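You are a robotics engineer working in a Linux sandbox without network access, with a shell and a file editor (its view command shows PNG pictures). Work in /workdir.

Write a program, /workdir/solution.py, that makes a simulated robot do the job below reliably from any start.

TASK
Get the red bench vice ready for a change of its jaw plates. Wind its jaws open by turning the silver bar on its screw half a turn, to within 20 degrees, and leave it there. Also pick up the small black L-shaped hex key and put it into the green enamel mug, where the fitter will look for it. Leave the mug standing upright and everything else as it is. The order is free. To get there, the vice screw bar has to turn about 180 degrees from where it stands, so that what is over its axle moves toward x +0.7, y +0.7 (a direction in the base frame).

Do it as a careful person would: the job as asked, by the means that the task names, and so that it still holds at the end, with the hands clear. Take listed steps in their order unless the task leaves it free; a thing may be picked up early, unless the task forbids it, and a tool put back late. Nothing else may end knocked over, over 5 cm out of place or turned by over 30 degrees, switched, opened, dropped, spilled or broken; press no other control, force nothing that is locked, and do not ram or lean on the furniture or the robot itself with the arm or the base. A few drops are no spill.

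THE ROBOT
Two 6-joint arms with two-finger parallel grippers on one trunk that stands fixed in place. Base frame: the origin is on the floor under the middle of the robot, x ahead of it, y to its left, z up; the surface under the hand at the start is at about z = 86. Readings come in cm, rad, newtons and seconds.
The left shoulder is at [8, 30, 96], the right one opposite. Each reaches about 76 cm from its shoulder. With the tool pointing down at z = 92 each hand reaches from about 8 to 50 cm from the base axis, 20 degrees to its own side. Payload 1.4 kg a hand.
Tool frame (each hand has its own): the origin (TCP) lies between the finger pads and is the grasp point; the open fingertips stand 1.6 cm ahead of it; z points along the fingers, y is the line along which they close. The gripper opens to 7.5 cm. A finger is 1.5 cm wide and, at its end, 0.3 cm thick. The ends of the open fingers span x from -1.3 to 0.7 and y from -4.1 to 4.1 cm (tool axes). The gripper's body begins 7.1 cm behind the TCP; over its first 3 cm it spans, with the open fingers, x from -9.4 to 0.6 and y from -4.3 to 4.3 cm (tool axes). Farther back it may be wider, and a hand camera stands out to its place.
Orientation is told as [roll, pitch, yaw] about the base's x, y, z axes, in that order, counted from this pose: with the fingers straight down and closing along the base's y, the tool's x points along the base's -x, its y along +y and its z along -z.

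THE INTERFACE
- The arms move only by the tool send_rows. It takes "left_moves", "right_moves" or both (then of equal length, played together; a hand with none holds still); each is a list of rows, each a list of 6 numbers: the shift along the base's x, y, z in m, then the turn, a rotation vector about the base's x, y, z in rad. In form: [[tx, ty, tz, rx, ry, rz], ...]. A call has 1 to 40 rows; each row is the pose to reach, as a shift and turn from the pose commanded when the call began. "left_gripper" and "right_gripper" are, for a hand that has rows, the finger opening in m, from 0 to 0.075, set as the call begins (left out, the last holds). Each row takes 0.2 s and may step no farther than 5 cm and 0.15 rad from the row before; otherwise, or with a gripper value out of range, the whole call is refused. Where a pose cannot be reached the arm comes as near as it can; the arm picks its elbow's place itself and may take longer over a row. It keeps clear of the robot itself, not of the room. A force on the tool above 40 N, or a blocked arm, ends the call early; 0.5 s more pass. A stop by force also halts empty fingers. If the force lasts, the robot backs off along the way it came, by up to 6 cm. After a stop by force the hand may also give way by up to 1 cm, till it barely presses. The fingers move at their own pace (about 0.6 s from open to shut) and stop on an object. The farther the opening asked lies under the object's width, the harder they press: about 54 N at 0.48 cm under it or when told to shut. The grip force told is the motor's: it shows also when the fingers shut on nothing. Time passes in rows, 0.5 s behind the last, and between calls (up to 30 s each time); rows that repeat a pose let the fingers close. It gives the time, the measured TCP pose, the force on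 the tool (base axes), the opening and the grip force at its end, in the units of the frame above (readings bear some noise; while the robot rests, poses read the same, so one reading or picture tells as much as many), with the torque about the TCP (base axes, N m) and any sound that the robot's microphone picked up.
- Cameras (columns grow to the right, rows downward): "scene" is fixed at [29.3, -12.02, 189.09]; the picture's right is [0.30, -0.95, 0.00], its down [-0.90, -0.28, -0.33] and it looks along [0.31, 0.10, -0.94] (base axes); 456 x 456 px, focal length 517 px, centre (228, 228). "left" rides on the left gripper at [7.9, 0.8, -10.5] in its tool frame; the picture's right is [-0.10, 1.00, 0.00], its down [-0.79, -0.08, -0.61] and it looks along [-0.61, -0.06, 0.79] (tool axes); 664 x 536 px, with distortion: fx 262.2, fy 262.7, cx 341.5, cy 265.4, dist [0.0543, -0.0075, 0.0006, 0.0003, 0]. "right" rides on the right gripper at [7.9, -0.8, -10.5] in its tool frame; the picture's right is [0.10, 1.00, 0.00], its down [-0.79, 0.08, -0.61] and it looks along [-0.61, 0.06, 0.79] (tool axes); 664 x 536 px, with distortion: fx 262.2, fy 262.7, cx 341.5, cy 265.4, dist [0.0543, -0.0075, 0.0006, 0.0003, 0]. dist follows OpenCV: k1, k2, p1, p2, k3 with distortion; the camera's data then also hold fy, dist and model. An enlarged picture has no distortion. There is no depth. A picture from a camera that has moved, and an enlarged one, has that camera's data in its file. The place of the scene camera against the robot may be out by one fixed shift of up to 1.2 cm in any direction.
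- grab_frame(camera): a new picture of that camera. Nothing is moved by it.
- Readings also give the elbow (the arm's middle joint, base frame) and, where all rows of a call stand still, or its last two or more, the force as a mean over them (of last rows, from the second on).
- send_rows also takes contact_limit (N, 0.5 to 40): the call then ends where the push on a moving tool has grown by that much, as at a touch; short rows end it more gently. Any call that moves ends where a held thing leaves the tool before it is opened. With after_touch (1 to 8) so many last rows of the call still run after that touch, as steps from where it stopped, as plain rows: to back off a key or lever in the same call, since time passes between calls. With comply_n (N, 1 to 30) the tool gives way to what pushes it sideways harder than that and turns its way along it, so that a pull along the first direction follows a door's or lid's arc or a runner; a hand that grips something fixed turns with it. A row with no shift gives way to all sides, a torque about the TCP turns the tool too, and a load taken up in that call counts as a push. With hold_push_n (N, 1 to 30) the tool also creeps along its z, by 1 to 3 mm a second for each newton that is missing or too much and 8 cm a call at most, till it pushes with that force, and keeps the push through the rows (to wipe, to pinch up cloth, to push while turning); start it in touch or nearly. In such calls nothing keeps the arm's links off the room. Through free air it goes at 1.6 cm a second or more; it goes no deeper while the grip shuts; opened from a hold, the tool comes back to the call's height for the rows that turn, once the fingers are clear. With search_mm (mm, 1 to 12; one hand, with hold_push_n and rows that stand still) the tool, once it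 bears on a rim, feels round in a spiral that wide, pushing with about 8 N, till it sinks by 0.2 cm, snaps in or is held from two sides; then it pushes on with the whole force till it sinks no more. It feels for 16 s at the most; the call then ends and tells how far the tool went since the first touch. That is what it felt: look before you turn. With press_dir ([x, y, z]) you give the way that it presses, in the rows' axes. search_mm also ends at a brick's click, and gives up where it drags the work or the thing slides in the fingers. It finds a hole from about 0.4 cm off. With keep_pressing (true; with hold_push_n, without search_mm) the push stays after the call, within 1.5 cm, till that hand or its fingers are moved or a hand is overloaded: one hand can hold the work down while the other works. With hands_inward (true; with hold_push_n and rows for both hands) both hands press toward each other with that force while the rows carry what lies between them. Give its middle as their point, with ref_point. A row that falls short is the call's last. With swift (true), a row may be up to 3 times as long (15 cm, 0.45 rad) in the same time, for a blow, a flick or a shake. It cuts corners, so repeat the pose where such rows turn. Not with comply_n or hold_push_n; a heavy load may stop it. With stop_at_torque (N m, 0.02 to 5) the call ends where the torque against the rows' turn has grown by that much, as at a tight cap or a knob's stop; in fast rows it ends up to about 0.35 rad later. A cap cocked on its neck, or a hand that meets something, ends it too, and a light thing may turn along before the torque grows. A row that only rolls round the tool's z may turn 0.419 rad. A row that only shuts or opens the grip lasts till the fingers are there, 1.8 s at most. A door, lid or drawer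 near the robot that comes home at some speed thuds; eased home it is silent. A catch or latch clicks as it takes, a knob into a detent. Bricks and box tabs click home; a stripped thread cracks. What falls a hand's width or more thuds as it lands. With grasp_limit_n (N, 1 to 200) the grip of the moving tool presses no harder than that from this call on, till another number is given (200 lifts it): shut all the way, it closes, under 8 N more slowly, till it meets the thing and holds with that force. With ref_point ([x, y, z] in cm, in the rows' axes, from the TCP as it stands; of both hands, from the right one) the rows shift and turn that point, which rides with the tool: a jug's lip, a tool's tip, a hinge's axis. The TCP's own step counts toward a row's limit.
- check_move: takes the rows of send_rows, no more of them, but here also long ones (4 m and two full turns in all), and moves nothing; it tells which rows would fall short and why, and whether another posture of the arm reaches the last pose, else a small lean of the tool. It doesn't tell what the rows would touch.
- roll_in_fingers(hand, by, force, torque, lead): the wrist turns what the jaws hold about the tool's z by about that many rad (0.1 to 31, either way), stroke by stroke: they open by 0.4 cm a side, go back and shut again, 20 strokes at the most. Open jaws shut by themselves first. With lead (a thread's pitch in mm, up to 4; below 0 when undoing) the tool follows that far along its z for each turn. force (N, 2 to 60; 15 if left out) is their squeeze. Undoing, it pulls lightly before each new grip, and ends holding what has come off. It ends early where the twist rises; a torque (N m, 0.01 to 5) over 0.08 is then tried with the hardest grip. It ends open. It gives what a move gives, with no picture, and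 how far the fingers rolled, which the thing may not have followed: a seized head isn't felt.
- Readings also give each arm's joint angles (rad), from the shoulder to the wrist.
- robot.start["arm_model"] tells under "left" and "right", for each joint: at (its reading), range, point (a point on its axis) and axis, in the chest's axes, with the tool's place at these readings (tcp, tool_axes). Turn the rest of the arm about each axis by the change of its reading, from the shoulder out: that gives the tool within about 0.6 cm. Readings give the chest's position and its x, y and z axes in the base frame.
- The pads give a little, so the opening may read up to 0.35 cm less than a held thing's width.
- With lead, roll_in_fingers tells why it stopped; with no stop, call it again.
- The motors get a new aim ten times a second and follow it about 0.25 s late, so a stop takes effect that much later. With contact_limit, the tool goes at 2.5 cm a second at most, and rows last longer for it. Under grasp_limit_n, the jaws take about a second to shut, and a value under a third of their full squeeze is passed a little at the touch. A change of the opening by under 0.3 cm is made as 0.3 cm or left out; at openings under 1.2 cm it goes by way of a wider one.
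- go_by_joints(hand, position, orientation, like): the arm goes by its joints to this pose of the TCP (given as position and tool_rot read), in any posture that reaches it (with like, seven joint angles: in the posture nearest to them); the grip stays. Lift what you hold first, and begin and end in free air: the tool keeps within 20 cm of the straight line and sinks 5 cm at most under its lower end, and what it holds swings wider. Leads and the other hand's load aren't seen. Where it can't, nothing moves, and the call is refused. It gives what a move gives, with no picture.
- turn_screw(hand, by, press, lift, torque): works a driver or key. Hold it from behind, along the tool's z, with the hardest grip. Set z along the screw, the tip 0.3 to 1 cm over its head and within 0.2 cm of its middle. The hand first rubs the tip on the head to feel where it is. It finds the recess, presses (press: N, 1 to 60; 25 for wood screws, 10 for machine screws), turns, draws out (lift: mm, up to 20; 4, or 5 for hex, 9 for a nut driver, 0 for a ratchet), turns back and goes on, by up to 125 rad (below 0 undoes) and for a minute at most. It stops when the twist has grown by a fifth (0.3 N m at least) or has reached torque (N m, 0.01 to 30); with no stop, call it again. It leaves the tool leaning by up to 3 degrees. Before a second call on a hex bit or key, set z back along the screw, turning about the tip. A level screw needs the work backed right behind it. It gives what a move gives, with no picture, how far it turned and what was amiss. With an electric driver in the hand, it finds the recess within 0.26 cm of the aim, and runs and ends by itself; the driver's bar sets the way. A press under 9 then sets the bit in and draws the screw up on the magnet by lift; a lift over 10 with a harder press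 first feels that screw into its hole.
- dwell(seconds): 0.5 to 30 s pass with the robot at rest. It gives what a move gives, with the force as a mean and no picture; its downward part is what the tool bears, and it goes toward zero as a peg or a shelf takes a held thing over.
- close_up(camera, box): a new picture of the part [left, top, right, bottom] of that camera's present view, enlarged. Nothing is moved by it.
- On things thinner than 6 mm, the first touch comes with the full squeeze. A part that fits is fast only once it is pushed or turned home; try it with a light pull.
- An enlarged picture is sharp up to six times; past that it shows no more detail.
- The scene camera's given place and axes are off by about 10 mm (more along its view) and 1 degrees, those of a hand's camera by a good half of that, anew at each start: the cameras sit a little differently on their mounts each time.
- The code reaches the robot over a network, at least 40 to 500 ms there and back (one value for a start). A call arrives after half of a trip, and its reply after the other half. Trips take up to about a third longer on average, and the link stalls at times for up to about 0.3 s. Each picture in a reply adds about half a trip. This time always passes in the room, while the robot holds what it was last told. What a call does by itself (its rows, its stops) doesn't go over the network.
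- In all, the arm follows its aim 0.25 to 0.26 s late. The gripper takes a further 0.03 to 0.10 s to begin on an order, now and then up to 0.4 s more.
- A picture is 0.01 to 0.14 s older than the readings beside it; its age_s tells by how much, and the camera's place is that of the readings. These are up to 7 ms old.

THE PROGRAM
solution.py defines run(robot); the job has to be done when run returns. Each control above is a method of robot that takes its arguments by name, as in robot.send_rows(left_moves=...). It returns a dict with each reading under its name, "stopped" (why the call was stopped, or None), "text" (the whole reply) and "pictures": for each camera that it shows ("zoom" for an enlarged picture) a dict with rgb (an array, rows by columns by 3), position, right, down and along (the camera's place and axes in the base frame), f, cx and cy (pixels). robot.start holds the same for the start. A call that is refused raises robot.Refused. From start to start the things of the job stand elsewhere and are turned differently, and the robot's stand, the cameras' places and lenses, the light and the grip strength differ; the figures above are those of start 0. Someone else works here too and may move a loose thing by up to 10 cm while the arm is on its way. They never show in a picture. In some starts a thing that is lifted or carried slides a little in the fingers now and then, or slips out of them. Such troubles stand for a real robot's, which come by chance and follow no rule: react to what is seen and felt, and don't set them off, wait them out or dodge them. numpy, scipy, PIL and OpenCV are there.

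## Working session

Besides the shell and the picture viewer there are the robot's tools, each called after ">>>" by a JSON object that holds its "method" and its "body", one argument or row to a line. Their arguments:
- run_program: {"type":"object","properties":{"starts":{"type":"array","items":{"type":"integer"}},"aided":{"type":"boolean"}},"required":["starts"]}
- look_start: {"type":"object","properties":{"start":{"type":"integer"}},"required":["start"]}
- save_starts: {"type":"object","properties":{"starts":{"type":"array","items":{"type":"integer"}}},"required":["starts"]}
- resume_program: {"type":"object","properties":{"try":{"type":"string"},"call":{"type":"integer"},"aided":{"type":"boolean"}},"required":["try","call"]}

Start 0 reads:
t: 0.0
left_position: [39.58, 30.02, 88.52]
left_tool_rot: [0.005, 0.004, -0.007]
left_force: [-0.5, 0.2, -0.3]
left_torque: [0.03, -0.03, 0.02]
left_grip_width: 7.49
left_grasp_force: 0.2
left_joint angles: [0.003, 0.466, 0.0, 1.628, 1.052, 1.576, -0.003]
left_elbow: [19.9, 29.98, 119.6]
right_position: [39.35, -29.73, 88.43]
right_tool_rot: [0.005, 0.012, 0.01]
right_force: [0.1, -0.5, -0.5]
right_torque: [0.0, -0.01, 0.02]
right_grip_width: 7.49
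right_grasp_force: 0.1
right_joint angles: [0.005, 0.466, 0.0, 1.632, 1.058, 1.566, -0.005]
right_elbow: [19.89, -29.91, 119.61]
chest position: [-0.02, 0.02, 96.0]
chest axes: [[1.0, 0.0, 0.0], [0.0, 1.0, 0.0], [0.0, 0.0, 1.0]]
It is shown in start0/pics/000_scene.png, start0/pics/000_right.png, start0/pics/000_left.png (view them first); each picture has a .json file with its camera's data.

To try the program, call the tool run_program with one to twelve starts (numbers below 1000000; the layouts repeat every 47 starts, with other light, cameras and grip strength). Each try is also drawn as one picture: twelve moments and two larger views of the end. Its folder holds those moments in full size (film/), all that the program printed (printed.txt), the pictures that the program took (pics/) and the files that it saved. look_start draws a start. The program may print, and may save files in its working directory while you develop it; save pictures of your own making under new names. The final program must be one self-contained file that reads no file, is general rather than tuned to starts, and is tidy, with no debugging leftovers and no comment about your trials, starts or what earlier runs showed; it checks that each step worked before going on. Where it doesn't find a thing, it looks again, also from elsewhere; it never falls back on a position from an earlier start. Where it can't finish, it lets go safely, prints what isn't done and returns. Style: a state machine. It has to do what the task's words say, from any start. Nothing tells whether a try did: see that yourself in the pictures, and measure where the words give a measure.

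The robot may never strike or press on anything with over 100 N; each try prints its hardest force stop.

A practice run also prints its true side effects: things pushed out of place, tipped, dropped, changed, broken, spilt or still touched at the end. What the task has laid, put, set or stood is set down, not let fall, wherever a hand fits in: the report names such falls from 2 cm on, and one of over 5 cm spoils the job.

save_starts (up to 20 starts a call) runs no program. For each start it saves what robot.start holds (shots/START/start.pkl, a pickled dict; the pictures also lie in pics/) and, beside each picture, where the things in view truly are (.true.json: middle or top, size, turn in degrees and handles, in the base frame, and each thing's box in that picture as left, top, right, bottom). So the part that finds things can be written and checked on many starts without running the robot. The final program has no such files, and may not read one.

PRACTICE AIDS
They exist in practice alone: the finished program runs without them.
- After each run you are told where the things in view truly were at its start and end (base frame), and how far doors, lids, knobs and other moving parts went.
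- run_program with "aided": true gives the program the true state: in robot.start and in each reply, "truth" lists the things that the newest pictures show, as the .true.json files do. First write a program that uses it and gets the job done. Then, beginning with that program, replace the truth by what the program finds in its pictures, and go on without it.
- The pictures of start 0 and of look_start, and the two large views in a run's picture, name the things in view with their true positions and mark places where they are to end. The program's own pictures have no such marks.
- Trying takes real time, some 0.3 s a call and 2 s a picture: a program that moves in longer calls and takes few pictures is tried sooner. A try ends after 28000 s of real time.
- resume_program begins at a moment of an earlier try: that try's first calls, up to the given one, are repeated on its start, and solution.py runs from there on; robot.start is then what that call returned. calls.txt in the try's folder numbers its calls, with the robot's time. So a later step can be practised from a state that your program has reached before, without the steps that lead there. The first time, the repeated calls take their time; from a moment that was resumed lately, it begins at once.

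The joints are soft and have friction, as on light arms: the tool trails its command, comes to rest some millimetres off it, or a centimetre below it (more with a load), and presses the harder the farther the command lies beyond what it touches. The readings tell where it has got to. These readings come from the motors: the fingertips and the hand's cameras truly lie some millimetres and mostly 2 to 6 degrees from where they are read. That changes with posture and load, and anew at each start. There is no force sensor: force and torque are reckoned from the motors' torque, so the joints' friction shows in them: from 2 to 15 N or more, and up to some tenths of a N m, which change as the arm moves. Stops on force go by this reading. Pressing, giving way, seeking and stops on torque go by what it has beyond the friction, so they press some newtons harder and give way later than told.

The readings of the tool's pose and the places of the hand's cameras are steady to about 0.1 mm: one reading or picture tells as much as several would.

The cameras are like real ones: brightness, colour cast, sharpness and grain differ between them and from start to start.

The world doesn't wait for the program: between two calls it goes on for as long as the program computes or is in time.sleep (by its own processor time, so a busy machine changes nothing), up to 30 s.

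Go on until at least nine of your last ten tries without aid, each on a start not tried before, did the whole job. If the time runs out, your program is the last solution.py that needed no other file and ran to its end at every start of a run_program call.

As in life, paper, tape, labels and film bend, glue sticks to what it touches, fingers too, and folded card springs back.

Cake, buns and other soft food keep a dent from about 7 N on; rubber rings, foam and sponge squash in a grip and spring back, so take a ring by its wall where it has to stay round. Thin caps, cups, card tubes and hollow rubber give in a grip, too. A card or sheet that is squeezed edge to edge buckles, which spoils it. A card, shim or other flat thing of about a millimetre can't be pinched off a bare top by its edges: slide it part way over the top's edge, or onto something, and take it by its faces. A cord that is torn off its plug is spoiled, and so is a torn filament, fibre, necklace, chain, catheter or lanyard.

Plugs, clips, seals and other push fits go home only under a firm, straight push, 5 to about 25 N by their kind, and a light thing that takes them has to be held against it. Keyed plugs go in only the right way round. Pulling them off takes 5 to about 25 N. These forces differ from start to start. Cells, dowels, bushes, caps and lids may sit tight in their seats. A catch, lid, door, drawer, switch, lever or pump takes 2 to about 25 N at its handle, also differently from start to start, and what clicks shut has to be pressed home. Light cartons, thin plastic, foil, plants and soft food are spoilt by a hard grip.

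```bash
cd /workdir; ls -laR . | head -50; cat start0/pics/*.json; nproc; python3 -c "import sys,cv2,scipy,numpy;print(sys.version,cv2.__version__,scipy.__version__,numpy.__version__)"
```

```text
.:
total 16
drwxr-xr-x  4 agent agent 4096 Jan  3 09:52 .
drwxr-xr-x 22 root  root  4096 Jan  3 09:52 ..
drwxr-xr-x  2 agent agent 4096 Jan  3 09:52 pics
drwxr-xr-x  3 agent agent 4096 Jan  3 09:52 start0

./pics:
total 8
drwxr-xr-x 2 agent agent 4096 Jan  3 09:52 .
drwxr-xr-x 4 agent agent 4096 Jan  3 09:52 ..

./start0:
total 12
drwxr-xr-x 3 agent agent 4096 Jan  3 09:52 .
drwxr-xr-x 4 agent agent 4096 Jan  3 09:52 ..
drwxr-xr-x 2 agent agent 4096 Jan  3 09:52 pics

./start0/pics:
total 1300
drwxr-xr-x 2 agent agent   4096 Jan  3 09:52 .
drwxr-xr-x 3 agent agent   4096 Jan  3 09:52 ..
-rw-r--r-- 1 agent agent    274 Jan  1  1970 000_left.json
-rw-r--r-- 1 agent agent 527895 Jan  1  1970 000_left.png
-rw-r--r-- 1 agent agent    273 Jan  1  1970 000_right.json
-rw-r--r-- 1 agent agent 494859 Jan  1  1970 000_right.png
-rw-r--r-- 1 agent agent    195 Jan  1  1970 000_scene.json
-rw-r--r-- 1 agent agent 286180 Jan  1  1970 000_scene.png
{"position": [31.71, 30.79, 98.98], "right": [0.1025, 0.9948, 0.0057], "down": [0.7888, -0.0848, 0.6087], "along": [0.6061, -0.0579, -0.7933], "f": 262.2, "cx": 341.5, "cy": 265.4, "fy": 262.7, "dist": [0.0543, -0.0075, 0.0006, 0.0003, 0], "model": "radial", "age_s": 0.027}{"position": [31.62, -30.7, 99.14], "right": [-0.1094, 0.9939, 0.0073], "down": [0.7935, 0.0829, 0.6029], "along": [0.5987, 0.0717, -0.7978], "f": 262.2, "cx": 341.5, "cy": 265.4, "fy": 262.7, "dist": [0.0543, -0.0075, 0.0006, 0.0003, 0], "model": "radial", "age_s": 0.045}{"position": [29.3, -12.02, 189.09], "right": [0.298, -0.9546, 0.0], "down": [-0.9013, -0.2814, -0.3292], "along":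 [0.3143, 0.0981, -0.9442], "f": 517.4, "cx": 228.0, "cy": 228.0, "age_s": 0.088}2
3.13.15 (main, Aug  5 2026, 12:25:43) [GCC 15.3.0] 4.12.0 1.16.1 2.3.5
```

View /workdir/start0/pics/000_scene.png

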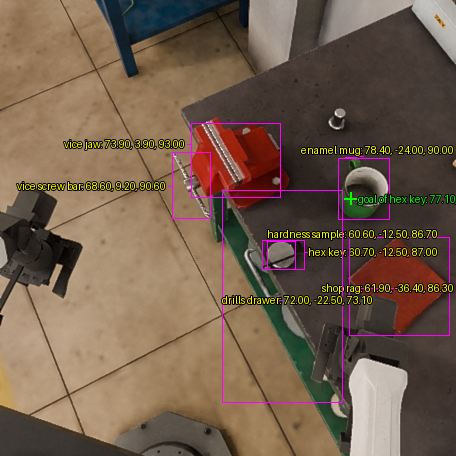

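View /workdir/start0/pics/000_right.png

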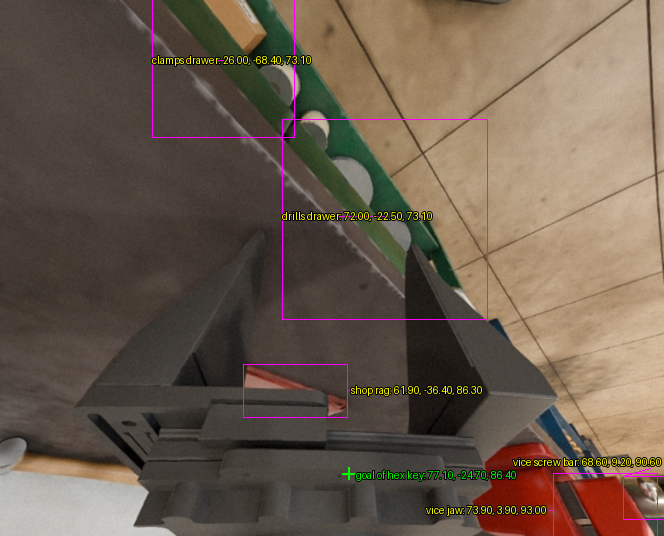

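View /workdir/start0/pics/000_left.png

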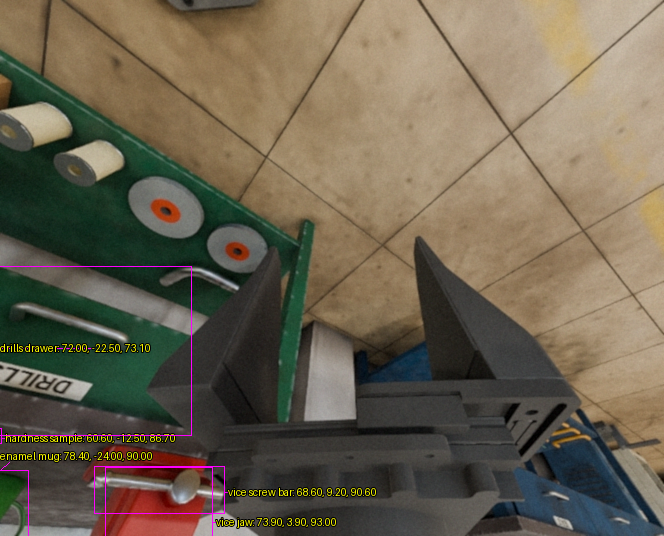

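>>> {"method": "save_starts", "body": {
  "starts": [0,1,2,3,4,5,6,7,8,9,10,11,12,13,14,15,16,17,18,19]
}}

```text
shots/0: start.pkl, pics/000_scene.true.json, pics/000_right.true.json, pics/000_left.true.json
shots/1: start.pkl, pics/000_scene.true.json, pics/000_right.true.json, pics/000_left.true.json
shots/2: start.pkl, pics/000_scene.true.json, pics/000_right.true.json, pics/000_left.true.json
shots/3: start.pkl, pics/000_scene.true.json, pics/000_right.true.json, pics/000_left.true.json
shots/4: start.pkl, pics/000_scene.true.json, pics/000_right.true.json, pics/000_left.true.json
shots/5: start.pkl, pics/000_scene.true.json, pics/000_right.true.json, pics/000_left.true.json
shots/6: start.pkl, pics/000_scene.true.json, pics/000_right.true.json, pics/000_left.true.json
shots/7: start.pkl, pics/000_scene.true.json, pics/000_right.true.json, pics/000_left.true.json
shots/8: start.pkl, pics/000_scene.true.json, pics/000_right.true.json, pics/000_left.true.json
shots/9: start.pkl, pics/000_scene.true.json, pics/000_right.true.json, pics/000_left.true.json
shots/10: start.pkl, pics/000_scene.true.json, pics/000_right.true.json, pics/000_left.true.json
shots/11: start.pkl, pics/000_scene.true.json, pics/000_right.true.json, pics/000_left.true.json
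shots/12: start.pkl, pics/000_scene.true.json, pics/000_right.true.json, pics/000_left.true.json
shots/13: start.pkl, pics/000_scene.true.json, pics/000_right.true.json, pics/000_left.true.json
shots/14: start.pkl, pics/000_scene.true.json, pics/000_right.true.json, pics/000_left.true.json
shots/15: start.pkl, pics/000_scene.true.json, pics/000_right.true.json, pics/000_left.true.json
shots/16: start.pkl, pics/000_scene.true.json, pics/000_right.true.json, pics/000_left.true.json
shots/17: start.pkl, pics/000_scene.true.json, pics/000_right.true.json, pics/000_left.true.json
shots/18: start.pkl, pics/000_scene.true.json, pics/000_right.true.json, pics/000_left.true.json
shots/19: start.pkl, pics/000_scene.true.json, pics/000_right.true.json, pics/000_left.true.json
```

>>> {"method": "look_start", "body": {
  "start": 1
}}

```text
t: 0.0
left_position: [30.81, 30.09, 88.5]
left_tool_rot: [0.007, -0.011, -0.003]
left_force: [0.2, -1.6, -0.6]
left_torque: [-0.01, -0.02, 0.01]
left_grip_width: 7.49
left_grasp_force: 0.0
left_joint angles: [0.002, 0.138, 0.0, 2.063, 0.93, 1.578, -0.002]
left_elbow: [11.59, 30.0, 122.19]
right_position: [39.57, -30.1, 88.41]
right_tool_rot: [0.005, 0.007, 0.0]
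right_force: [-0.2, 0.8, 0.9]
right_torque: [-0.04, 0.0, 0.0]
right_grip_width: 7.49
right_grasp_force: 0.1
right_joint angles: [-0.005, 0.469, 0.0, 1.628, 1.051, 1.566, -0.005]
right_elbow: [19.91, -30.09, 119.6]
chest position: [-0.01, -0.01, 96.01]
chest axes: [[1.0, 0.0, 0.0], [0.0, 1.0, 0.0], [0.0, 0.0, 1.0]]
pictures: runs/002_start1/pics/000_scene.png, runs/002_start1/pics/000_right.png, runs/002_start1/pics/000_left.png
```

```bash
cd /workdir; ls -R shots/0; cat shots/0/pics/000_scene.true.json; echo; python3 -c "
import pickle
s=pickle.load(open('shots/0/start.pkl','rb'))
for k,v in s.items():
    if k=='pictures':
        for c,p in v.items(): print(c,{a:(b.shape if hasattr(b,'shape') else b) for a,b in p.items()})
    else: print(k,':',v)
"
```

```text
shots/0:
pics
start.pkl

shots/0/pics:
000_left.json
000_left.png
000_left.true.json
000_right.json
000_right.png
000_right.true.json
000_scene.json
000_scene.png
000_scene.true.json
{"time_s": 0.0, "things": [{"name": "vice screw bar", "centre": [68.6, 9.2, 90.6], "handles": [[68.4, 9.3, 90.6]], "moves": "turns", "axis": [-0.71, 0.71, 0.0], "pivot": [69.7, 8.1, 90.6], "now": 0.0, "shut_open": [0.0, 200.0], "box": [172, 152, 210, 218]}, {"name": "hex key", "centre": [60.7, -12.5, 87.0], "size": [9.5, 3.6, 0.5], "yaw": -51.0, "tilt": 27, "foot_top_z": [85.9, 88.1], "handles": [[59.0, -12.6, 87.7]], "box": [262, 240, 304, 269]}, {"name": "mug", "top": [77.1, -24.7, 86.4], "size": [5.7, 5.7], "yaw": 30.0}, {"name": "shop rag", "centre": [61.9, -36.4, 86.3], "corners": [[71.7, -34.4, 86.2], [59.9, -26.8, 86.1], [52.0, -38.5, 86.1], [63.9, -45.9, 86.1]], "top_z": 87.7, "own_corners": [[52.0, -38.5, 86.1], [52.5, -38.9, 86.3], [52.6, -38.6, 86.4], [52.6, -38.0, 86.6]], "lies_open": 0.27, "box": [349, 237, 449, 335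]}, {"name": "hardness sample", "centre": [60.6, -12.5, 86.7], "size": [5.6, 5.6, 1.4], "yaw": -45.0, "tilt": 0, "foot_top_z": [86.0, 87.4], "box": [267, 241, 295, 269]}, {"name": "drills drawer", "centre": [72.0, -22.5, 73.1], "handles": [[58.3, -8.8, 74.0]], "moves": "slides", "axis": [-0.71, 0.71, 0.0], "now": 0.0, "shut_open": [0.0, 41.6], "box": [222, 190, 342, 402]}, {"name": "enamel mug", "centre": [78.4, -24.0, 90.0], "size": [11.8, 8.6, 8.0], "yaw": 30.0, "tilt": 0, "foot_top_z": [86.0, 94.0], "handles": [[83.3, -21.2, 91.1]], "box": [338, 158, 389, 219]}, {"name": "vice jaw", "centre": [73.9, 3.9, 93.0], "moves": "slides", "axis": [-0.71, 0.71, 0.0], "now": 0.0, "shut_open": [0.0, 8.0], "box": [191, 123, 280, 197]}, {"name": "clamps drawer", "centre": [26.0, -68.4, 73.1], "handles": [[12.4, -54.8, 74.0]], "moves": "slides", "axis": [-0.71, 0.71, 0.0], "now": 0.0, "shut_open": [0.0, 41.6]}]}
stopped : None
text : t: 0.0
left_position: [39.58, 30.02, 88.52]
left_tool_rot: [0.005, 0.004, -0.007]
left_force: [-0.5, 0.2, -0.3]
left_torque: [0.03, -0.03, 0.02]
left_grip_width: 7.49
left_grasp_force: 0.2
left_joint angles: [0.003, 0.466, 0.0, 1.628, 1.052, 1.576, -0.003]
left_elbow: [19.9, 29.98, 119.6]
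right_position: [39.35, -29.73, 88.43]
right_tool_rot: [0.005, 0.012, 0.01]
right_force: [0.1, -0.5, -0.5]
right_torque: [0.0, -0.01, 0.02]
right_grip_width: 7.49
right_grasp_force: 0.1
right_joint angles: [0.005, 0.466, 0.0, 1.632, 1.058, 1.566, -0.005]
right_elbow: [19.89, -29.91, 119.61]
chest position: [-0.02, 0.02, 96.0]
chest axes: [[1.0, 0.0, 0.0], [0.0, 1.0, 0.0], [0.0, 0.0, 1.0]]
t : 0.0
left_position : [39.58, 30.02, 88.52]
left_tool_rot : [0.005, 0.004, -0.007]
left_force : [-0.5, 0.2, -0.3]
left_torque : [0.03, -0.03, 0.02]
left_grip_width : 7.49
left_grasp_force : 0.2
left_joint angles : [0.003, 0.466, 0.0, 1.628, 1.052, 1.576, -0.003]
left_elbow : [19.9, 29.98, 119.6]
right_position : [39.35, -29.73, 88.43]
right_tool_rot : [0.005, 0.012, 0.01]
right_force : [0.1, -0.5, -0.5]
right_torque : [0.0, -0.01, 0.02]
right_grip_width : 7.49
right_grasp_force : 0.1
right_joint angles : [0.005, 0.466, 0.0, 1.632, 1.058, 1.566, -0.005]
right_elbow : [19.89, -29.91, 119.61]
chest position : [-0.02, 0.02, 96.0]
chest axes : [[1.0, 0.0, 0.0], [0.0, 1.0, 0.0], [0.0, 0.0, 1.0]]
scene {'position': (3,), 'right': (3,), 'down': (3,), 'along': (3,), 'f': 517.4, 'cx': 228.0, 'cy': 228.0, 'age_s': 0.088, 'rgb': (456, 456, 3)}
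right {'position': (3,), 'right': (3,), 'down': (3,), 'along': (3,), 'f': 262.2, 'cx': 341.5, 'cy': 265.4, 'fy': 262.7, 'dist': (5,), 'model': 'radial', 'age_s': 0.045, 'rgb': (536, 664, 3)}
left {'position': (3,), 'right': (3,), 'down': (3,), 'along': (3,), 'f': 262.2, 'cx': 341.5, 'cy': 265.4, 'fy': 262.7, 'dist': (5,), 'model': 'radial', 'age_s': 0.027, 'rgb': (536, 664, 3)}
arm_model : {'left': {'at': [0.00279, 0.46653, 0.0, 1.62769, 1.05174, 1.57656, -0.00384], 'range': [[-2.58309, 3.01942], [-1.53589, 2.05949], [0.0, 0.0], [0.03491, 3.05433], [-1.53589, 1.53589], [0.03491, 3.10669], [-2.05949, 2.05949]], 'point': [[6.0, 30.0, -4.09], [8.0, 29.99, 0.0], [8.0, 29.99, 0.0], [19.88, 29.96, 23.58], [44.09, 29.89, 16.53], [48.01, 29.88, 9.11], [44.05, 29.91, 5.6]], 'axis': [[0.0, 0.0, -1.0], [0.0028, 1.0, 0.0], [0.0, 0.0, 0.0], [0.0028, 1.0, 0.0], [0.0028, 1.0, 0.0], [1.0, -0.0028, -0.0043], [0.0043, -0.0058, 1.0]], 'slides': [False, False, False, False, False, False, False], 'tcp': [39.59, 30.02, -7.48], 'tool_axes': [[-1.0, 0.0066, 0.0043], [0.0067, 1.0, 0.0058], [-0.0043, 0.0058, -1.0]]}, 'right': {'at': [0.00524, 0.46653, 0.0, 1.63118, 1.0568, 1.56521, -0.00524], 'range': [[-2.58309, 3.01942], [-1.53589, 2.05949], [0.0, 0.0], [0.03491, 3.05433], [-1.53589, 1.53589], [0.03491, 3.10669], [-2.05949, 2.05949]], 'point': [[6.0, -30.0, -4.09], [8.0, -29.99, 0.0], [8.0, -29.99, 0.0], [19.88, -29.92, 23.58], [44.07, -29.8, 16.44], [47.92, -29.78, 8.99], [43.93, -29.78, 5.51]], 'axis': [[0.0, 0.0, 1.0], [-0.0053, 1.0, 0.0], [0.0, 0.0, 0.0], [-0.0053, 1.0, 0.0], [-0.0053, 1.0, 0.0], [-0.9999, -0.0053, 0.013], [-0.013, 0.0055, -0.9999]], 'slides': [False, False, False, False, False, False, False], 'tcp': [39.36, -29.75, -7.53], 'tool_axes': [[-0.9999, -0.0106, 0.013], [-0.0105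, 0.9999, 0.0057], [-0.013, 0.0055, -0.9999]]}}
```

>>> {"method": "save_starts", "body": {
  "starts": [20,21,22,23,24,25,26,27,28,29,30,31,32,33,34,35,36,37,38,39]
}}

```text
shots/20: start.pkl, pics/000_scene.true.json, pics/000_right.true.json, pics/000_left.true.json
shots/21: start.pkl, pics/000_scene.true.json, pics/000_right.true.json, pics/000_left.true.json
shots/22: start.pkl, pics/000_scene.true.json, pics/000_right.true.json, pics/000_left.true.json
shots/23: start.pkl, pics/000_scene.true.json, pics/000_right.true.json, pics/000_left.true.json
shots/24: start.pkl, pics/000_scene.true.json, pics/000_right.true.json, pics/000_left.true.json
shots/25: start.pkl, pics/000_scene.true.json, pics/000_right.true.json, pics/000_left.true.json
shots/26: start.pkl, pics/000_scene.true.json, pics/000_right.true.json, pics/000_left.true.json
shots/27: start.pkl, pics/000_scene.true.json, pics/000_right.true.json, pics/000_left.true.json
shots/28: start.pkl, pics/000_scene.true.json, pics/000_right.true.json, pics/000_left.true.json
shots/29: start.pkl, pics/000_scene.true.json, pics/000_right.true.json, pics/000_left.true.json
shots/30: start.pkl, pics/000_scene.true.json, pics/000_right.true.json, pics/000_left.true.json
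shots/31: start.pkl, pics/000_scene.true.json, pics/000_right.true.json, pics/000_left.true.json
shots/32: start.pkl, pics/000_scene.true.json, pics/000_right.true.json, pics/000_left.true.json
shots/33: start.pkl, pics/000_scene.true.json, pics/000_right.true.json, pics/000_left.true.json
shots/34: start.pkl, pics/000_scene.true.json, pics/000_right.true.json, pics/000_left.true.json
shots/35: start.pkl, pics/000_scene.true.json, pics/000_right.true.json, pics/000_left.true.json
shots/36: start.pkl, pics/000_scene.true.json, pics/000_right.true.json, pics/000_left.true.json
shots/37: start.pkl, pics/000_scene.true.json, pics/000_right.true.json, pics/000_left.true.json
shots/38: start.pkl, pics/000_scene.true.json, pics/000_right.true.json, pics/000_left.true.json
shots/39: start.pkl, pics/000_scene.true.json, pics/000_right.true.json, pics/000_left.true.json
```

>>> {"method": "save_starts", "body": {
  "starts": [40,41,42,43,44,45,46,47,48,49,50,51,52,53,54,55,56,57,58,59]
}}

```text
shots/40: start.pkl, pics/000_scene.true.json, pics/000_right.true.json, pics/000_left.true.json
shots/41: start.pkl, pics/000_scene.true.json, pics/000_right.true.json, pics/000_left.true.json
shots/42: start.pkl, pics/000_scene.true.json, pics/000_right.true.json, pics/000_left.true.json
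shots/43: start.pkl, pics/000_scene.true.json, pics/000_right.true.json, pics/000_left.true.json
shots/44: start.pkl, pics/000_scene.true.json, pics/000_right.true.json, pics/000_left.true.json
shots/45: start.pkl, pics/000_scene.true.json, pics/000_right.true.json, pics/000_left.true.json
shots/46: start.pkl, pics/000_scene.true.json, pics/000_right.true.json, pics/000_left.true.json
shots/47: start.pkl, pics/000_scene.true.json, pics/000_right.true.json, pics/000_left.true.json
shots/48: start.pkl, pics/000_scene.true.json, pics/000_right.true.json, pics/000_left.true.json
shots/49: start.pkl, pics/000_scene.true.json, pics/000_right.true.json, pics/000_left.true.json
shots/50: start.pkl, pics/000_scene.true.json, pics/000_right.true.json, pics/000_left.true.json
shots/51: start.pkl, pics/000_scene.true.json, pics/000_right.true.json, pics/000_left.true.json
shots/52: start.pkl, pics/000_scene.true.json, pics/000_right.true.json, pics/000_left.true.json
shots/53: start.pkl, pics/000_scene.true.json, pics/000_right.true.json, pics/000_left.true.json
shots/54: start.pkl, pics/000_scene.true.json, pics/000_right.true.json, pics/000_left.true.json
shots/55: start.pkl, pics/000_scene.true.json, pics/000_right.true.json, pics/000_left.true.json
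shots/56: start.pkl, pics/000_scene.true.json, pics/000_right.true.json, pics/000_left.true.json
shots/57: start.pkl, pics/000_scene.true.json, pics/000_right.true.json, pics/000_left.true.json
shots/58: start.pkl, pics/000_scene.true.json, pics/000_right.true.json, pics/000_left.true.json
shots/59: start.pkl, pics/000_scene.true.json, pics/000_right.true.json, pics/000_left.true.json
```

```bash
cd /workdir; mkdir -p dev; cat > dev/mont.py <<'E'
import pickle,numpy as np,cv2,sys
def mont(ids,cam,name,cols=4,sc=1):
    ims=[]
    for i in ids:
        s=pickle.load(open(f'shots/{i}/start.pkl','rb'))
        im=s['pictures'][cam]['rgb'][:,:,::-1].copy()
        im=cv2.resize(im,None,fx=sc,fy=sc,interpolation=cv2.INTER_AREA if sc<1 else cv2.INTER_CUBIC)
        cv2.putText(im,str(i),(5,20),0,0.7,(0,255,255),2)
        ims.append(im)
    while len(ims)%cols: ims.append(ims[0]*0)
    cv2.imwrite(name,np.vstack([np.hstack(ims[i:i+cols]) for i in range(0,len(ims),cols)]))
if __name__=='__main__':
    for k in range(4): mont(range(12*k,12*k+12),'scene',f'dev/m{k}.png')
E
python3 dev/mont.py
python3 - <<'E'
import json,pickle
for i in range(60):
    T={}
    for c in ['scene','left','right']:
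        for t in json.load(open(f'/workdir/shots/{i}/pics/000_{c}.true.json'))['things']:
            T.setdefault(t['name'],t)
    s=pickle.load(open(f'/workdir/shots/{i}/start.pkl','rb'))
    b=T.get('vice screw bar',{});k=T.get('hex key',{});m=T.get('enamel mug',{});h=T.get('hardness sample',{})
    print(i,'bar',b.get('centre'),b.get('handles'),b.get('axis'),b.get('now'),'| key',k.get('centre'),k.get('size'),k.get('yaw'),k.get('tilt'),k.get('foot_top_z'),k.get('handles'),'| mug',m.get('centre'),m.get('yaw'),'| hs',h.get('centre'),h.get('size'), [n for n in T if n not in ('vice screw bar','hex key','enamel mug','hardness sample','mug','vice jaw','drills drawer','clamps drawer','shop rag')])
E
```

```text
0 bar [68.6, 9.2, 90.6] [[68.4, 9.3, 90.6]] [-0.71, 0.71, 0.0] 0.0 | key [60.7, -12.5, 87.0] [9.5, 3.6, 0.5] -51.0 27 [85.9, 88.1] [[59.0, -12.6, 87.7]] | mug [78.4, -24.0, 90.0] 30.0 | hs [60.6, -12.5, 86.7] [5.6, 5.6, 1.4] []
1 bar [50.0, -13.0, 90.6] [[50.0, -13.2, 90.6]] [0.0, -1.0, 0.0] 0.0 | key [64.1, 4.0, 87.0] [9.5, 3.6, 0.5] 84.0 27 [85.9, 88.1] [[65.4, 2.9, 87.7]] | mug [53.2, 27.1, 90.0] -63.0 | hs [64.2, 4.0, 86.7] [5.6, 5.6, 1.4] ['hardened punch']
2 bar [43.8, -15.5, 90.6] [[43.7, -15.4, 90.6]] [-0.71, 0.71, 0.0] 0.0 | key [47.7, -35.7, 87.0] [9.5, 3.6, 0.5] -51.0 27 [85.9, 88.1] [[46.1, -35.8, 87.7]] | mug [65.3, -41.3, 90.0] 180.0 | hs [47.7, -35.8, 86.7] [5.6, 5.6, 1.4] []
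3 bar [52.0, 5.0, 90.6] [[51.8, 5.0, 90.6]] [-1.0, 0.0, 0.0] 0.0 | key [65.2, -15.9, 87.0] [9.5, 3.6, 0.5] -6.0 27 [85.9, 88.1] [[64.1, -17.2, 87.7]] | mug [80.1, -14.9, 90.0] -52.0 | hs [65.2, -16.0, 86.7] [5.6, 5.6, 1.4] []
4 bar [68.6, 9.2, 90.6] [[68.4, 9.3, 90.6]] [-0.71, 0.71, 0.0] 0.0 | key [59.9, -11.7, 87.0] [9.5, 3.6, 0.5] -51.0 27 [85.9, 88.1] [[58.3, -11.8, 87.7]] | mug [81.2, -19.1, 90.0] 86.0 | hs [59.8, -11.7, 86.7] [5.6, 5.6, 1.4] ['swarf-coated parallel']
5 bar [47.4, 4.9, 90.6] [[47.2, 4.8, 90.6]] [-0.71, -0.71, 0.0] 0.0 | key [70.8, 5.6, 87.0] [9.5, 3.6, 0.5] 39.0 27 [85.9, 88.1] [[70.9, 3.9, 87.7]] | mug [81.9, 30.9, 90.0] -74.0 | hs [70.9, 5.5, 86.7] [5.6, 5.6, 1.4] ['hardened punch']
6 bar [52.0, 15.0, 90.6] [[51.8, 15.0, 90.6]] [-1.0, 0.0, 0.0] 0.0 | key [61.1, -5.9, 87.0] [9.5, 3.6, 0.5] -6.0 27 [85.9, 88.1] [[60.0, -7.1, 87.7]] | mug None None | hs [61.1, -6.0, 86.7] [5.6, 5.6, 1.4] ['swarf-coated parallel']
7 bar [61.5, 2.1, 90.6] [[61.4, 2.3, 90.6]] [-0.71, 0.71, 0.0] 0.0 | key [54.5, -20.5, 87.0] [9.5, 3.6, 0.5] -51.0 27 [85.9, 88.1] [[52.9, -20.6, 87.7]] | mug [74.1, -38.0, 90.0] -122.0 | hs [54.4, -20.5, 86.7] [5.6, 5.6, 1.4] []
8 bar [47.4, -19.1, 90.6] [[47.2, -19.0, 90.6]] [-0.71, 0.71, 0.0] 0.0 | key [49.6, -50.9, 87.0] [9.5, 3.6, 0.5] -51.0 27 [85.9, 88.1] [[47.9, -51.0, 87.7]] | mug [59.6, -45.3, 90.0] -71.0 | hs [49.5, -50.9, 86.7] [5.6, 5.6, 1.4] []
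9 bar [50.0, -13.0, 90.6] [[50.0, -13.2, 90.6]] [0.0, -1.0, 0.0] 0.0 | key [70.9, 12.8, 87.0] [9.5, 3.6, 0.5] 84.0 27 [85.9, 88.1] [[72.2, 11.7, 87.7]] | mug [55.1, 22.8, 90.0] 106.0 | hs [71.0, 12.8, 86.7] [5.6, 5.6, 1.4] ['hardened punch']
10 bar [43.8, -15.5, 90.6] [[43.7, -15.4, 90.6]] [-0.71, 0.71, 0.0] 0.0 | key [38.8, -40.1, 87.0] [9.5, 3.6, 0.5] -51.0 27 [85.9, 88.1] [[37.2, -40.2, 87.7]] | mug [53.5, -47.8, 90.0] 41.0 | hs [38.7, -40.2, 86.7] [5.6, 5.6, 1.4] ['hardened punch']
11 bar [50.0, -13.0, 90.6] [[50.0, -13.2, 90.6]] [0.0, -1.0, 0.0] 0.0 | key [63.9, 4.0, 87.0] [9.5, 3.6, 0.5] 84.0 27 [85.9, 88.1] [[65.2, 2.9, 87.7]] | mug [67.4, 24.5, 90.0] -28.0 | hs [64.0, 4.0, 86.7] [5.6, 5.6, 1.4] ['hardened punch']
12 bar [42.0, 15.0, 90.6] [[41.8, 15.0, 90.6]] [-1.0, 0.0, 0.0] 0.0 | key [50.6, -5.9, 87.0] [9.5, 3.6, 0.5] -6.0 27 [85.9, 88.1] [[49.5, -7.1, 87.7]] | mug [67.6, 3.7, 90.0] -38.0 | hs [50.6, -6.0, 86.7] [5.6, 5.6, 1.4] ['swarf-coated parallel', 'hardened punch']
13 bar [68.6, 9.2, 90.6] [[68.4, 9.3, 90.6]] [-0.71, 0.71, 0.0] 0.0 | key [68.3, -15.2, 87.0] [9.5, 3.6, 0.5] -51.0 27 [85.9, 88.1] [[66.7, -15.3, 87.7]] | mug [75.2, -28.4, 90.0] 127.0 | hs [68.2, -15.2, 86.7] [5.6, 5.6, 1.4] []
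14 bar [68.6, 9.2, 90.6] [[68.4, 9.3, 90.6]] [-0.71, 0.71, 0.0] 0.0 | key [61.9, -13.7, 87.0] [9.5, 3.6, 0.5] -51.0 27 [85.9, 88.1] [[60.3, -13.8, 87.7]] | mug [74.5, -21.2, 90.0] 110.0 | hs [61.9, -13.8, 86.7] [5.6, 5.6, 1.4] []
15 bar [47.0, 10.0, 90.6] [[46.8, 10.0, 90.6]] [-1.0, 0.0, 0.0] 0.0 | key [55.9, -10.9, 87.0] [9.5, 3.6, 0.5] -6.0 27 [85.9, 88.1] [[54.8, -12.1, 87.7]] | mug [76.0, -10.4, 90.0] 145.0 | hs [55.9, -11.0, 86.7] [5.6, 5.6, 1.4] ['swarf-coated parallel']
16 bar [42.0, 15.0, 90.6] [[41.8, 15.0, 90.6]] [-1.0, 0.0, 0.0] 0.0 | key [61.7, -5.9, 87.0] [9.5, 3.6, 0.5] -6.0 27 [85.9, 88.1] [[60.6, -7.2, 87.7]] | mug [73.0, 9.9, 90.0] -167.0 | hs [61.7, -6.0, 86.7] [5.6, 5.6, 1.4] ['swarf-coated parallel']
17 bar [50.0, -13.0, 90.6] [[50.0, -13.2, 90.6]] [0.0, -1.0, 0.0] 0.0 | key [61.3, 4.0, 87.0] [9.5, 3.6, 0.5] 84.0 27 [85.9, 88.1] [[62.6, 2.9, 87.7]] | mug [54.3, 29.6, 90.0] -79.0 | hs [61.4, 4.0, 86.7] [5.6, 5.6, 1.4] ['hardened punch']
18 bar [42.0, 15.0, 90.6] [[41.8, 15.0, 90.6]] [-1.0, 0.0, 0.0] 0.0 | key [62.3, -5.9, 87.0] [9.5, 3.6, 0.5] -6.0 27 [85.9, 88.1] [[61.2, -7.2, 87.7]] | mug None None | hs [62.3, -6.0, 86.7] [5.6, 5.6, 1.4] ['swarf-coated parallel']
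19 bar [50.0, -13.0, 90.6] [[50.0, -13.2, 90.6]] [0.0, -1.0, 0.0] 0.0 | key [70.9, 9.2, 87.0] [9.5, 3.6, 0.5] 84.0 27 [85.9, 88.1] [[72.2, 8.1, 87.7]] | mug [61.3, 38.4, 90.0] 90.0 | hs [71.0, 9.2, 86.7] [5.6, 5.6, 1.4] ['hardened punch']
20 bar [50.0, -13.0, 90.6] [[50.0, -13.2, 90.6]] [0.0, -1.0, 0.0] 0.0 | key [64.3, 4.0, 87.0] [9.5, 3.6, 0.5] 84.0 27 [85.9, 88.1] [[65.6, 2.9, 87.7]] | mug [54.4, 32.0, 90.0] 156.0 | hs [64.4, 4.0, 86.7] [5.6, 5.6, 1.4] ['hardened punch']
21 bar [68.6, 9.2, 90.6] [[68.4, 9.3, 90.6]] [-0.71, 0.71, 0.0] 0.0 | key [63.1, -14.9, 87.0] [9.5, 3.6, 0.5] -51.0 27 [85.9, 88.1] [[61.5, -15.0, 87.7]] | mug [79.8, -21.9, 90.0] 173.0 | hs [63.1, -15.0, 86.7] [5.6, 5.6, 1.4] ['swarf-coated parallel']
22 bar [61.5, 2.1, 90.6] [[61.4, 2.3, 90.6]] [-0.71, 0.71, 0.0] 0.0 | key [56.8, -22.8, 87.0] [9.5, 3.6, 0.5] -51.0 27 [85.9, 88.1] [[55.2, -22.9, 87.7]] | mug [81.4, -33.3, 90.0] 54.0 | hs [56.8, -22.8, 86.7] [5.6, 5.6, 1.4] []
23 bar [47.0, 15.0, 90.6] [[46.8, 15.0, 90.6]] [-1.0, 0.0, 0.0] 0.0 | key [57.1, -5.9, 87.0] [9.5, 3.6, 0.5] -6.0 27 [85.9, 88.1] [[56.0, -7.2, 87.7]] | mug [72.8, 4.1, 90.0] -153.0 | hs [57.1, -6.0, 86.7] [5.6, 5.6, 1.4] ['swarf-coated parallel']
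24 bar [42.0, 20.0, 90.6] [[41.8, 20.0, 90.6]] [-1.0, 0.0, 0.0] 0.0 | key [53.2, -0.9, 87.0] [9.5, 3.6, 0.5] -6.0 27 [85.9, 88.1] [[52.1, -2.2, 87.7]] | mug [66.9, 11.8, 90.0] -102.0 | hs [53.2, -1.0, 86.7] [5.6, 5.6, 1.4] ['swarf-coated parallel']
25 bar [40.3, -19.1, 90.6] [[40.2, -19.0, 90.6]] [-0.71, 0.71, 0.0] 0.0 | key [42.9, -51.3, 87.0] [9.5, 3.6, 0.5] -51.0 27 [85.9, 88.1] [[41.3, -51.4, 87.7]] | mug [60.2, -48.9, 90.0] 173.0 | hs [42.9, -51.3, 86.7] [5.6, 5.6, 1.4] ['hardened punch']
26 bar [47.4, -2.1, 90.6] [[47.2, -2.3, 90.6]] [-0.71, -0.71, 0.0] 0.0 | key [67.8, 1.5, 87.0] [9.5, 3.6, 0.5] 39.0 27 [85.9, 88.1] [[67.9, -0.2, 87.7]] | mug [66.0, 24.7, 90.0] -92.0 | hs [67.9, 1.4, 86.7] [5.6, 5.6, 1.4] ['hardened punch']
27 bar [42.0, 20.0, 90.6] [[41.8, 20.0, 90.6]] [-1.0, 0.0, 0.0] 0.0 | key [54.6, -0.9, 87.0] [9.5, 3.6, 0.5] -6.0 27 [85.9, 88.1] [[53.5, -2.2, 87.7]] | mug None None | hs [54.6, -1.0, 86.7] [5.6, 5.6, 1.4] ['swarf-coated parallel']
28 bar [42.0, 10.0, 90.6] [[41.8, 10.0, 90.6]] [-1.0, 0.0, 0.0] 0.0 | key [50.7, -10.9, 87.0] [9.5, 3.6, 0.5] -6.0 27 [85.9, 88.1] [[49.6, -12.1, 87.7]] | mug [73.0, -5.1, 90.0] 149.0 | hs [50.7, -11.0, 86.7] [5.6, 5.6, 1.4] ['swarf-coated parallel', 'hardened punch']
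29 bar [50.0, -13.0, 90.6] [[50.0, -13.2, 90.6]] [0.0, -1.0, 0.0] 0.0 | key [62.7, 4.0, 87.0] [9.5, 3.6, 0.5] 84.0 27 [85.9, 88.1] [[64.0, 2.9, 87.7]] | mug [47.0, 12.2, 90.0] -128.0 | hs [62.8, 4.0, 86.7] [5.6, 5.6, 1.4] ['hardened punch']
30 bar [50.0, -13.0, 90.6] [[50.0, -13.2, 90.6]] [0.0, -1.0, 0.0] 0.0 | key [65.3, 4.0, 87.0] [9.5, 3.6, 0.5] 84.0 27 [85.9, 88.1] [[66.6, 2.9, 87.7]] | mug [61.3, 28.4, 90.0] 162.0 | hs [65.4, 4.0, 86.7] [5.6, 5.6, 1.4] ['hardened punch']
31 bar [42.0, 10.0, 90.6] [[41.8, 10.0, 90.6]] [-1.0, 0.0, 0.0] 0.0 | key [59.0, -3.4, 87.0] [9.5, 3.6, 0.5] -6.0 27 [85.9, 88.1] [[57.9, -4.7, 87.7]] | mug [75.7, -6.6, 90.0] -6.0 | hs [59.0, -3.5, 86.7] [5.6, 5.6, 1.4] ['swarf-coated parallel']
32 bar [47.0, 10.0, 90.6] [[46.8, 10.0, 90.6]] [-1.0, 0.0, 0.0] 0.0 | key [58.3, -10.9, 87.0] [9.5, 3.6, 0.5] -6.0 27 [85.9, 88.1] [[57.2, -12.2, 87.7]] | mug [72.4, 0.4, 90.0] -141.0 | hs [58.3, -11.0, 86.7] [5.6, 5.6, 1.4] ['swarf-coated parallel']
33 bar [42.0, 10.0, 90.6] [[41.8, 10.0, 90.6]] [-1.0, 0.0, 0.0] 0.0 | key [59.0, -6.9, 87.0] [9.5, 3.6, 0.5] -6.0 27 [85.9, 88.1] [[57.9, -8.2, 87.7]] | mug [73.9, 4.1, 90.0] 92.0 | hs [59.0, -7.0, 86.7] [5.6, 5.6, 1.4] ['swarf-coated parallel']
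34 bar [47.0, 20.0, 90.6] [[46.8, 20.0, 90.6]] [-1.0, 0.0, 0.0] 0.0 | key [56.4, -0.9, 87.0] [9.5, 3.6, 0.5] -6.0 27 [85.9, 88.1] [[55.3, -2.2, 87.7]] | mug None None | hs [56.4, -1.0, 86.7] [5.6, 5.6, 1.4] ['swarf-coated parallel']
35 bar [50.0, -13.0, 90.6] [[50.0, -13.2, 90.6]] [0.0, -1.0, 0.0] 0.0 | key [70.9, 8.6, 87.0] [9.5, 3.6, 0.5] 84.0 27 [85.9, 88.1] [[72.2, 7.5, 87.7]] | mug [50.0, 22.9, 90.0] -170.0 | hs None None ['hardened punch']
36 bar [50.0, -13.0, 90.6] [[50.0, -13.2, 90.6]] [0.0, -1.0, 0.0] 0.0 | key [62.2, 4.0, 87.0] [9.5, 3.6, 0.5] 84.0 27 [85.9, 88.1] [[63.5, 2.9, 87.7]] | mug [50.1, 12.1, 90.0] -19.0 | hs [62.3, 4.0, 86.7] [5.6, 5.6, 1.4] ['hardened punch']
37 bar [40.3, -19.1, 90.6] [[40.2, -19.0, 90.6]] [-0.71, 0.71, 0.0] 0.0 | key [40.5, -42.9, 87.0] [9.5, 3.6, 0.5] -51.0 27 [85.9, 88.1] [[38.9, -43.0, 87.7]] | mug [63.6, -54.3, 90.0] -99.0 | hs [40.4, -43.0, 86.7] [5.6, 5.6, 1.4] []
38 bar [36.8, -22.6, 90.6] [[36.6, -22.5, 90.6]] [-0.71, 0.71, 0.0] 0.0 | key [37.9, -45.6, 87.0] [9.5, 3.6, 0.5] -51.0 27 [85.9, 88.1] [[36.3, -45.7, 87.7]] | mug [57.7, -55.2, 90.0] -170.0 | hs [37.8, -45.6, 86.7] [5.6, 5.6, 1.4] []
39 bar [50.0, -13.0, 90.6] [[50.0, -13.2, 90.6]] [0.0, -1.0, 0.0] 0.0 | key [70.9, 11.5, 87.0] [9.5, 3.6, 0.5] 84.0 27 [85.9, 88.1] [[72.2, 10.4, 87.7]] | mug [76.3, 28.4, 90.0] -168.0 | hs [71.0, 11.5, 86.7] [5.6, 5.6, 1.4] ['hardened punch']
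40 bar [37.0, 15.0, 90.6] [[36.8, 15.0, 90.6]] [-1.0, 0.0, 0.0] 0.0 | key [50.4, -5.9, 87.0] [9.5, 3.6, 0.5] -6.0 27 [85.9, 88.1] [[49.3, -7.2, 87.7]] | mug [62.7, 9.1, 90.0] -26.0 | hs [50.4, -6.0, 86.7] [5.6, 5.6, 1.4] ['swarf-coated parallel', 'hardened punch']
41 bar [52.0, 5.0, 90.6] [[51.8, 5.0, 90.6]] [-1.0, 0.0, 0.0] 0.0 | key [63.9, -15.9, 87.0] [9.5, 3.6, 0.5] -6.0 27 [85.9, 88.1] [[62.8, -17.2, 87.7]] | mug None None | hs [63.9, -16.0, 86.7] [5.6, 5.6, 1.4] []
42 bar [61.5, 2.1, 90.6] [[61.4, 2.3, 90.6]] [-0.71, 0.71, 0.0] 0.0 | key [62.4, -21.0, 87.0] [9.5, 3.6, 0.5] -51.0 27 [85.9, 88.1] [[60.8, -21.1, 87.7]] | mug [79.4, -27.4, 90.0] 67.0 | hs [62.4, -21.1, 86.7] [5.6, 5.6, 1.4] []
43 bar [42.0, 15.0, 90.6] [[41.8, 15.0, 90.6]] [-1.0, 0.0, 0.0] 0.0 | key [51.3, -5.9, 87.0] [9.5, 3.6, 0.5] -6.0 27 [85.9, 88.1] [[50.2, -7.2, 87.7]] | mug [67.1, -3.5, 90.0] -18.0 | hs [51.3, -6.0, 86.7] [5.6, 5.6, 1.4] ['swarf-coated parallel', 'hardened punch']
44 bar [50.0, -13.0, 90.6] [[50.0, -13.2, 90.6]] [0.0, -1.0, 0.0] 0.0 | key [65.0, 4.0, 87.0] [9.5, 3.6, 0.5] 84.0 27 [85.9, 88.1] [[66.3, 2.9, 87.7]] | mug [55.3, 31.2, 90.0] 21.0 | hs [65.1, 4.0, 86.7] [5.6, 5.6, 1.4] ['hardened punch']
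45 bar [61.5, 2.1, 90.6] [[61.4, 2.3, 90.6]] [-0.71, 0.71, 0.0] 0.0 | key [55.4, -21.4, 87.0] [9.5, 3.6, 0.5] -51.0 27 [85.9, 88.1] [[53.8, -21.5, 87.7]] | mug [74.9, -39.0, 90.0] 123.0 | hs [55.4, -21.4, 86.7] [5.6, 5.6, 1.4] ['swarf-coated parallel']
46 bar [68.6, 9.2, 90.6] [[68.4, 9.3, 90.6]] [-0.71, 0.71, 0.0] 0.0 | key [68.3, -15.2, 87.0] [9.5, 3.6, 0.5] -51.0 27 [85.9, 88.1] [[66.7, -15.3, 87.7]] | mug [82.6, -32.2, 90.0] -68.0 | hs [68.2, -15.2, 86.7] [5.6, 5.6, 1.4] ['swarf-coated parallel']
47 bar [68.6, 9.2, 90.6] [[68.4, 9.3, 90.6]] [-0.71, 0.71, 0.0] 0.0 | key [60.7, -12.5, 87.0] [9.5, 3.6, 0.5] -51.0 27 [85.9, 88.1] [[59.0, -12.6, 87.7]] | mug [78.4, -24.0, 90.0] 30.0 | hs [60.6, -12.5, 86.7] [5.6, 5.6, 1.4] ['swarf-coated parallel']
48 bar [50.0, -13.0, 90.6] [[50.0, -13.2, 90.6]] [0.0, -1.0, 0.0] 0.0 | key [64.1, 4.0, 87.0] [9.5, 3.6, 0.5] 84.0 27 [85.9, 88.1] [[65.4, 2.9, 87.7]] | mug [53.2, 27.1, 90.0] -63.0 | hs [64.2, 4.0, 86.7] [5.6, 5.6, 1.4] ['hardened punch']
49 bar [43.8, -15.5, 90.6] [[43.7, -15.4, 90.6]] [-0.71, 0.71, 0.0] 0.0 | key [47.7, -35.7, 87.0] [9.5, 3.6, 0.5] -51.0 27 [85.9, 88.1] [[46.1, -35.8, 87.7]] | mug [65.3, -41.3, 90.0] 180.0 | hs [47.7, -35.8, 86.7] [5.6, 5.6, 1.4] []
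50 bar [52.0, 5.0, 90.6] [[51.8, 5.0, 90.6]] [-1.0, 0.0, 0.0] 0.0 | key [65.2, -15.9, 87.0] [9.5, 3.6, 0.5] -6.0 27 [85.9, 88.1] [[64.1, -17.2, 87.7]] | mug [80.1, -14.9, 90.0] -52.0 | hs [65.2, -16.0, 86.7] [5.6, 5.6, 1.4] []
51 bar [68.6, 9.2, 90.6] [[68.4, 9.3, 90.6]] [-0.71, 0.71, 0.0] 0.0 | key [59.9, -11.7, 87.0] [9.5, 3.6, 0.5] -51.0 27 [85.9, 88.1] [[58.3, -11.8, 87.7]] | mug [81.2, -19.1, 90.0] 86.0 | hs [59.8, -11.7, 86.7] [5.6, 5.6, 1.4] []
52 bar [47.4, 4.9, 90.6] [[47.2, 4.8, 90.6]] [-0.71, -0.71, 0.0] 0.0 | key [70.8, 5.6, 87.0] [9.5, 3.6, 0.5] 39.0 27 [85.9, 88.1] [[70.9, 3.9, 87.7]] | mug [81.9, 30.9, 90.0] -74.0 | hs [70.9, 5.5, 86.7] [5.6, 5.6, 1.4] ['hardened punch']
53 bar [52.0, 15.0, 90.6] [[51.8, 15.0, 90.6]] [-1.0, 0.0, 0.0] 0.0 | key [61.1, -5.9, 87.0] [9.5, 3.6, 0.5] -6.0 27 [85.9, 88.1] [[60.0, -7.1, 87.7]] | mug None None | hs [61.1, -6.0, 86.7] [5.6, 5.6, 1.4] ['swarf-coated parallel']
54 bar [61.5, 2.1, 90.6] [[61.4, 2.3, 90.6]] [-0.71, 0.71, 0.0] 0.0 | key [54.5, -20.5, 87.0] [9.5, 3.6, 0.5] -51.0 27 [85.9, 88.1] [[52.9, -20.6, 87.7]] | mug [74.1, -38.0, 90.0] -122.0 | hs [54.4, -20.5, 86.7] [5.6, 5.6, 1.4] []
55 bar [47.4, -19.1, 90.6] [[47.2, -19.0, 90.6]] [-0.71, 0.71, 0.0] 0.0 | key [49.6, -50.9, 87.0] [9.5, 3.6, 0.5] -51.0 27 [85.9, 88.1] [[47.9, -51.0, 87.7]] | mug [59.6, -45.3, 90.0] -71.0 | hs [49.5, -50.9, 86.7] [5.6, 5.6, 1.4] []
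56 bar [50.0, -13.0, 90.6] [[50.0, -13.2, 90.6]] [0.0, -1.0, 0.0] 0.0 | key [70.9, 12.8, 87.0] [9.5, 3.6, 0.5] 84.0 27 [85.9, 88.1] [[72.2, 11.7, 87.7]] | mug [55.1, 22.8, 90.0] 106.0 | hs [71.0, 12.8, 86.7] [5.6, 5.6, 1.4] []
57 bar [43.8, -15.5, 90.6] [[43.7, -15.4, 90.6]] [-0.71, 0.71, 0.0] 0.0 | key [38.8, -40.1, 87.0] [9.5, 3.6, 0.5] -51.0 27 [85.9, 88.1] [[37.2, -40.2, 87.7]] | mug [53.5, -47.8, 90.0] 41.0 | hs [38.7, -40.2, 86.7] [5.6, 5.6, 1.4] ['hardened punch']
58 bar [50.0, -13.0, 90.6] [[50.0, -13.2, 90.6]] [0.0, -1.0, 0.0] 0.0 | key [63.9, 4.0, 87.0] [9.5, 3.6, 0.5] 84.0 27 [85.9, 88.1] [[65.2, 2.9, 87.7]] | mug [67.4, 24.5, 90.0] -28.0 | hs [64.0, 4.0, 86.7] [5.6, 5.6, 1.4] ['hardened punch']
59 bar [42.0, 15.0, 90.6] [[41.8, 15.0, 90.6]] [-1.0, 0.0, 0.0] 0.0 | key [50.6, -5.9, 87.0] [9.5, 3.6, 0.5] -6.0 27 [85.9, 88.1] [[49.5, -7.1, 87.7]] | mug [67.6, 3.7, 90.0] -38.0 | hs [50.6, -6.0, 86.7] [5.6, 5.6, 1.4] ['swarf-coated parallel', 'hardened punch']
```

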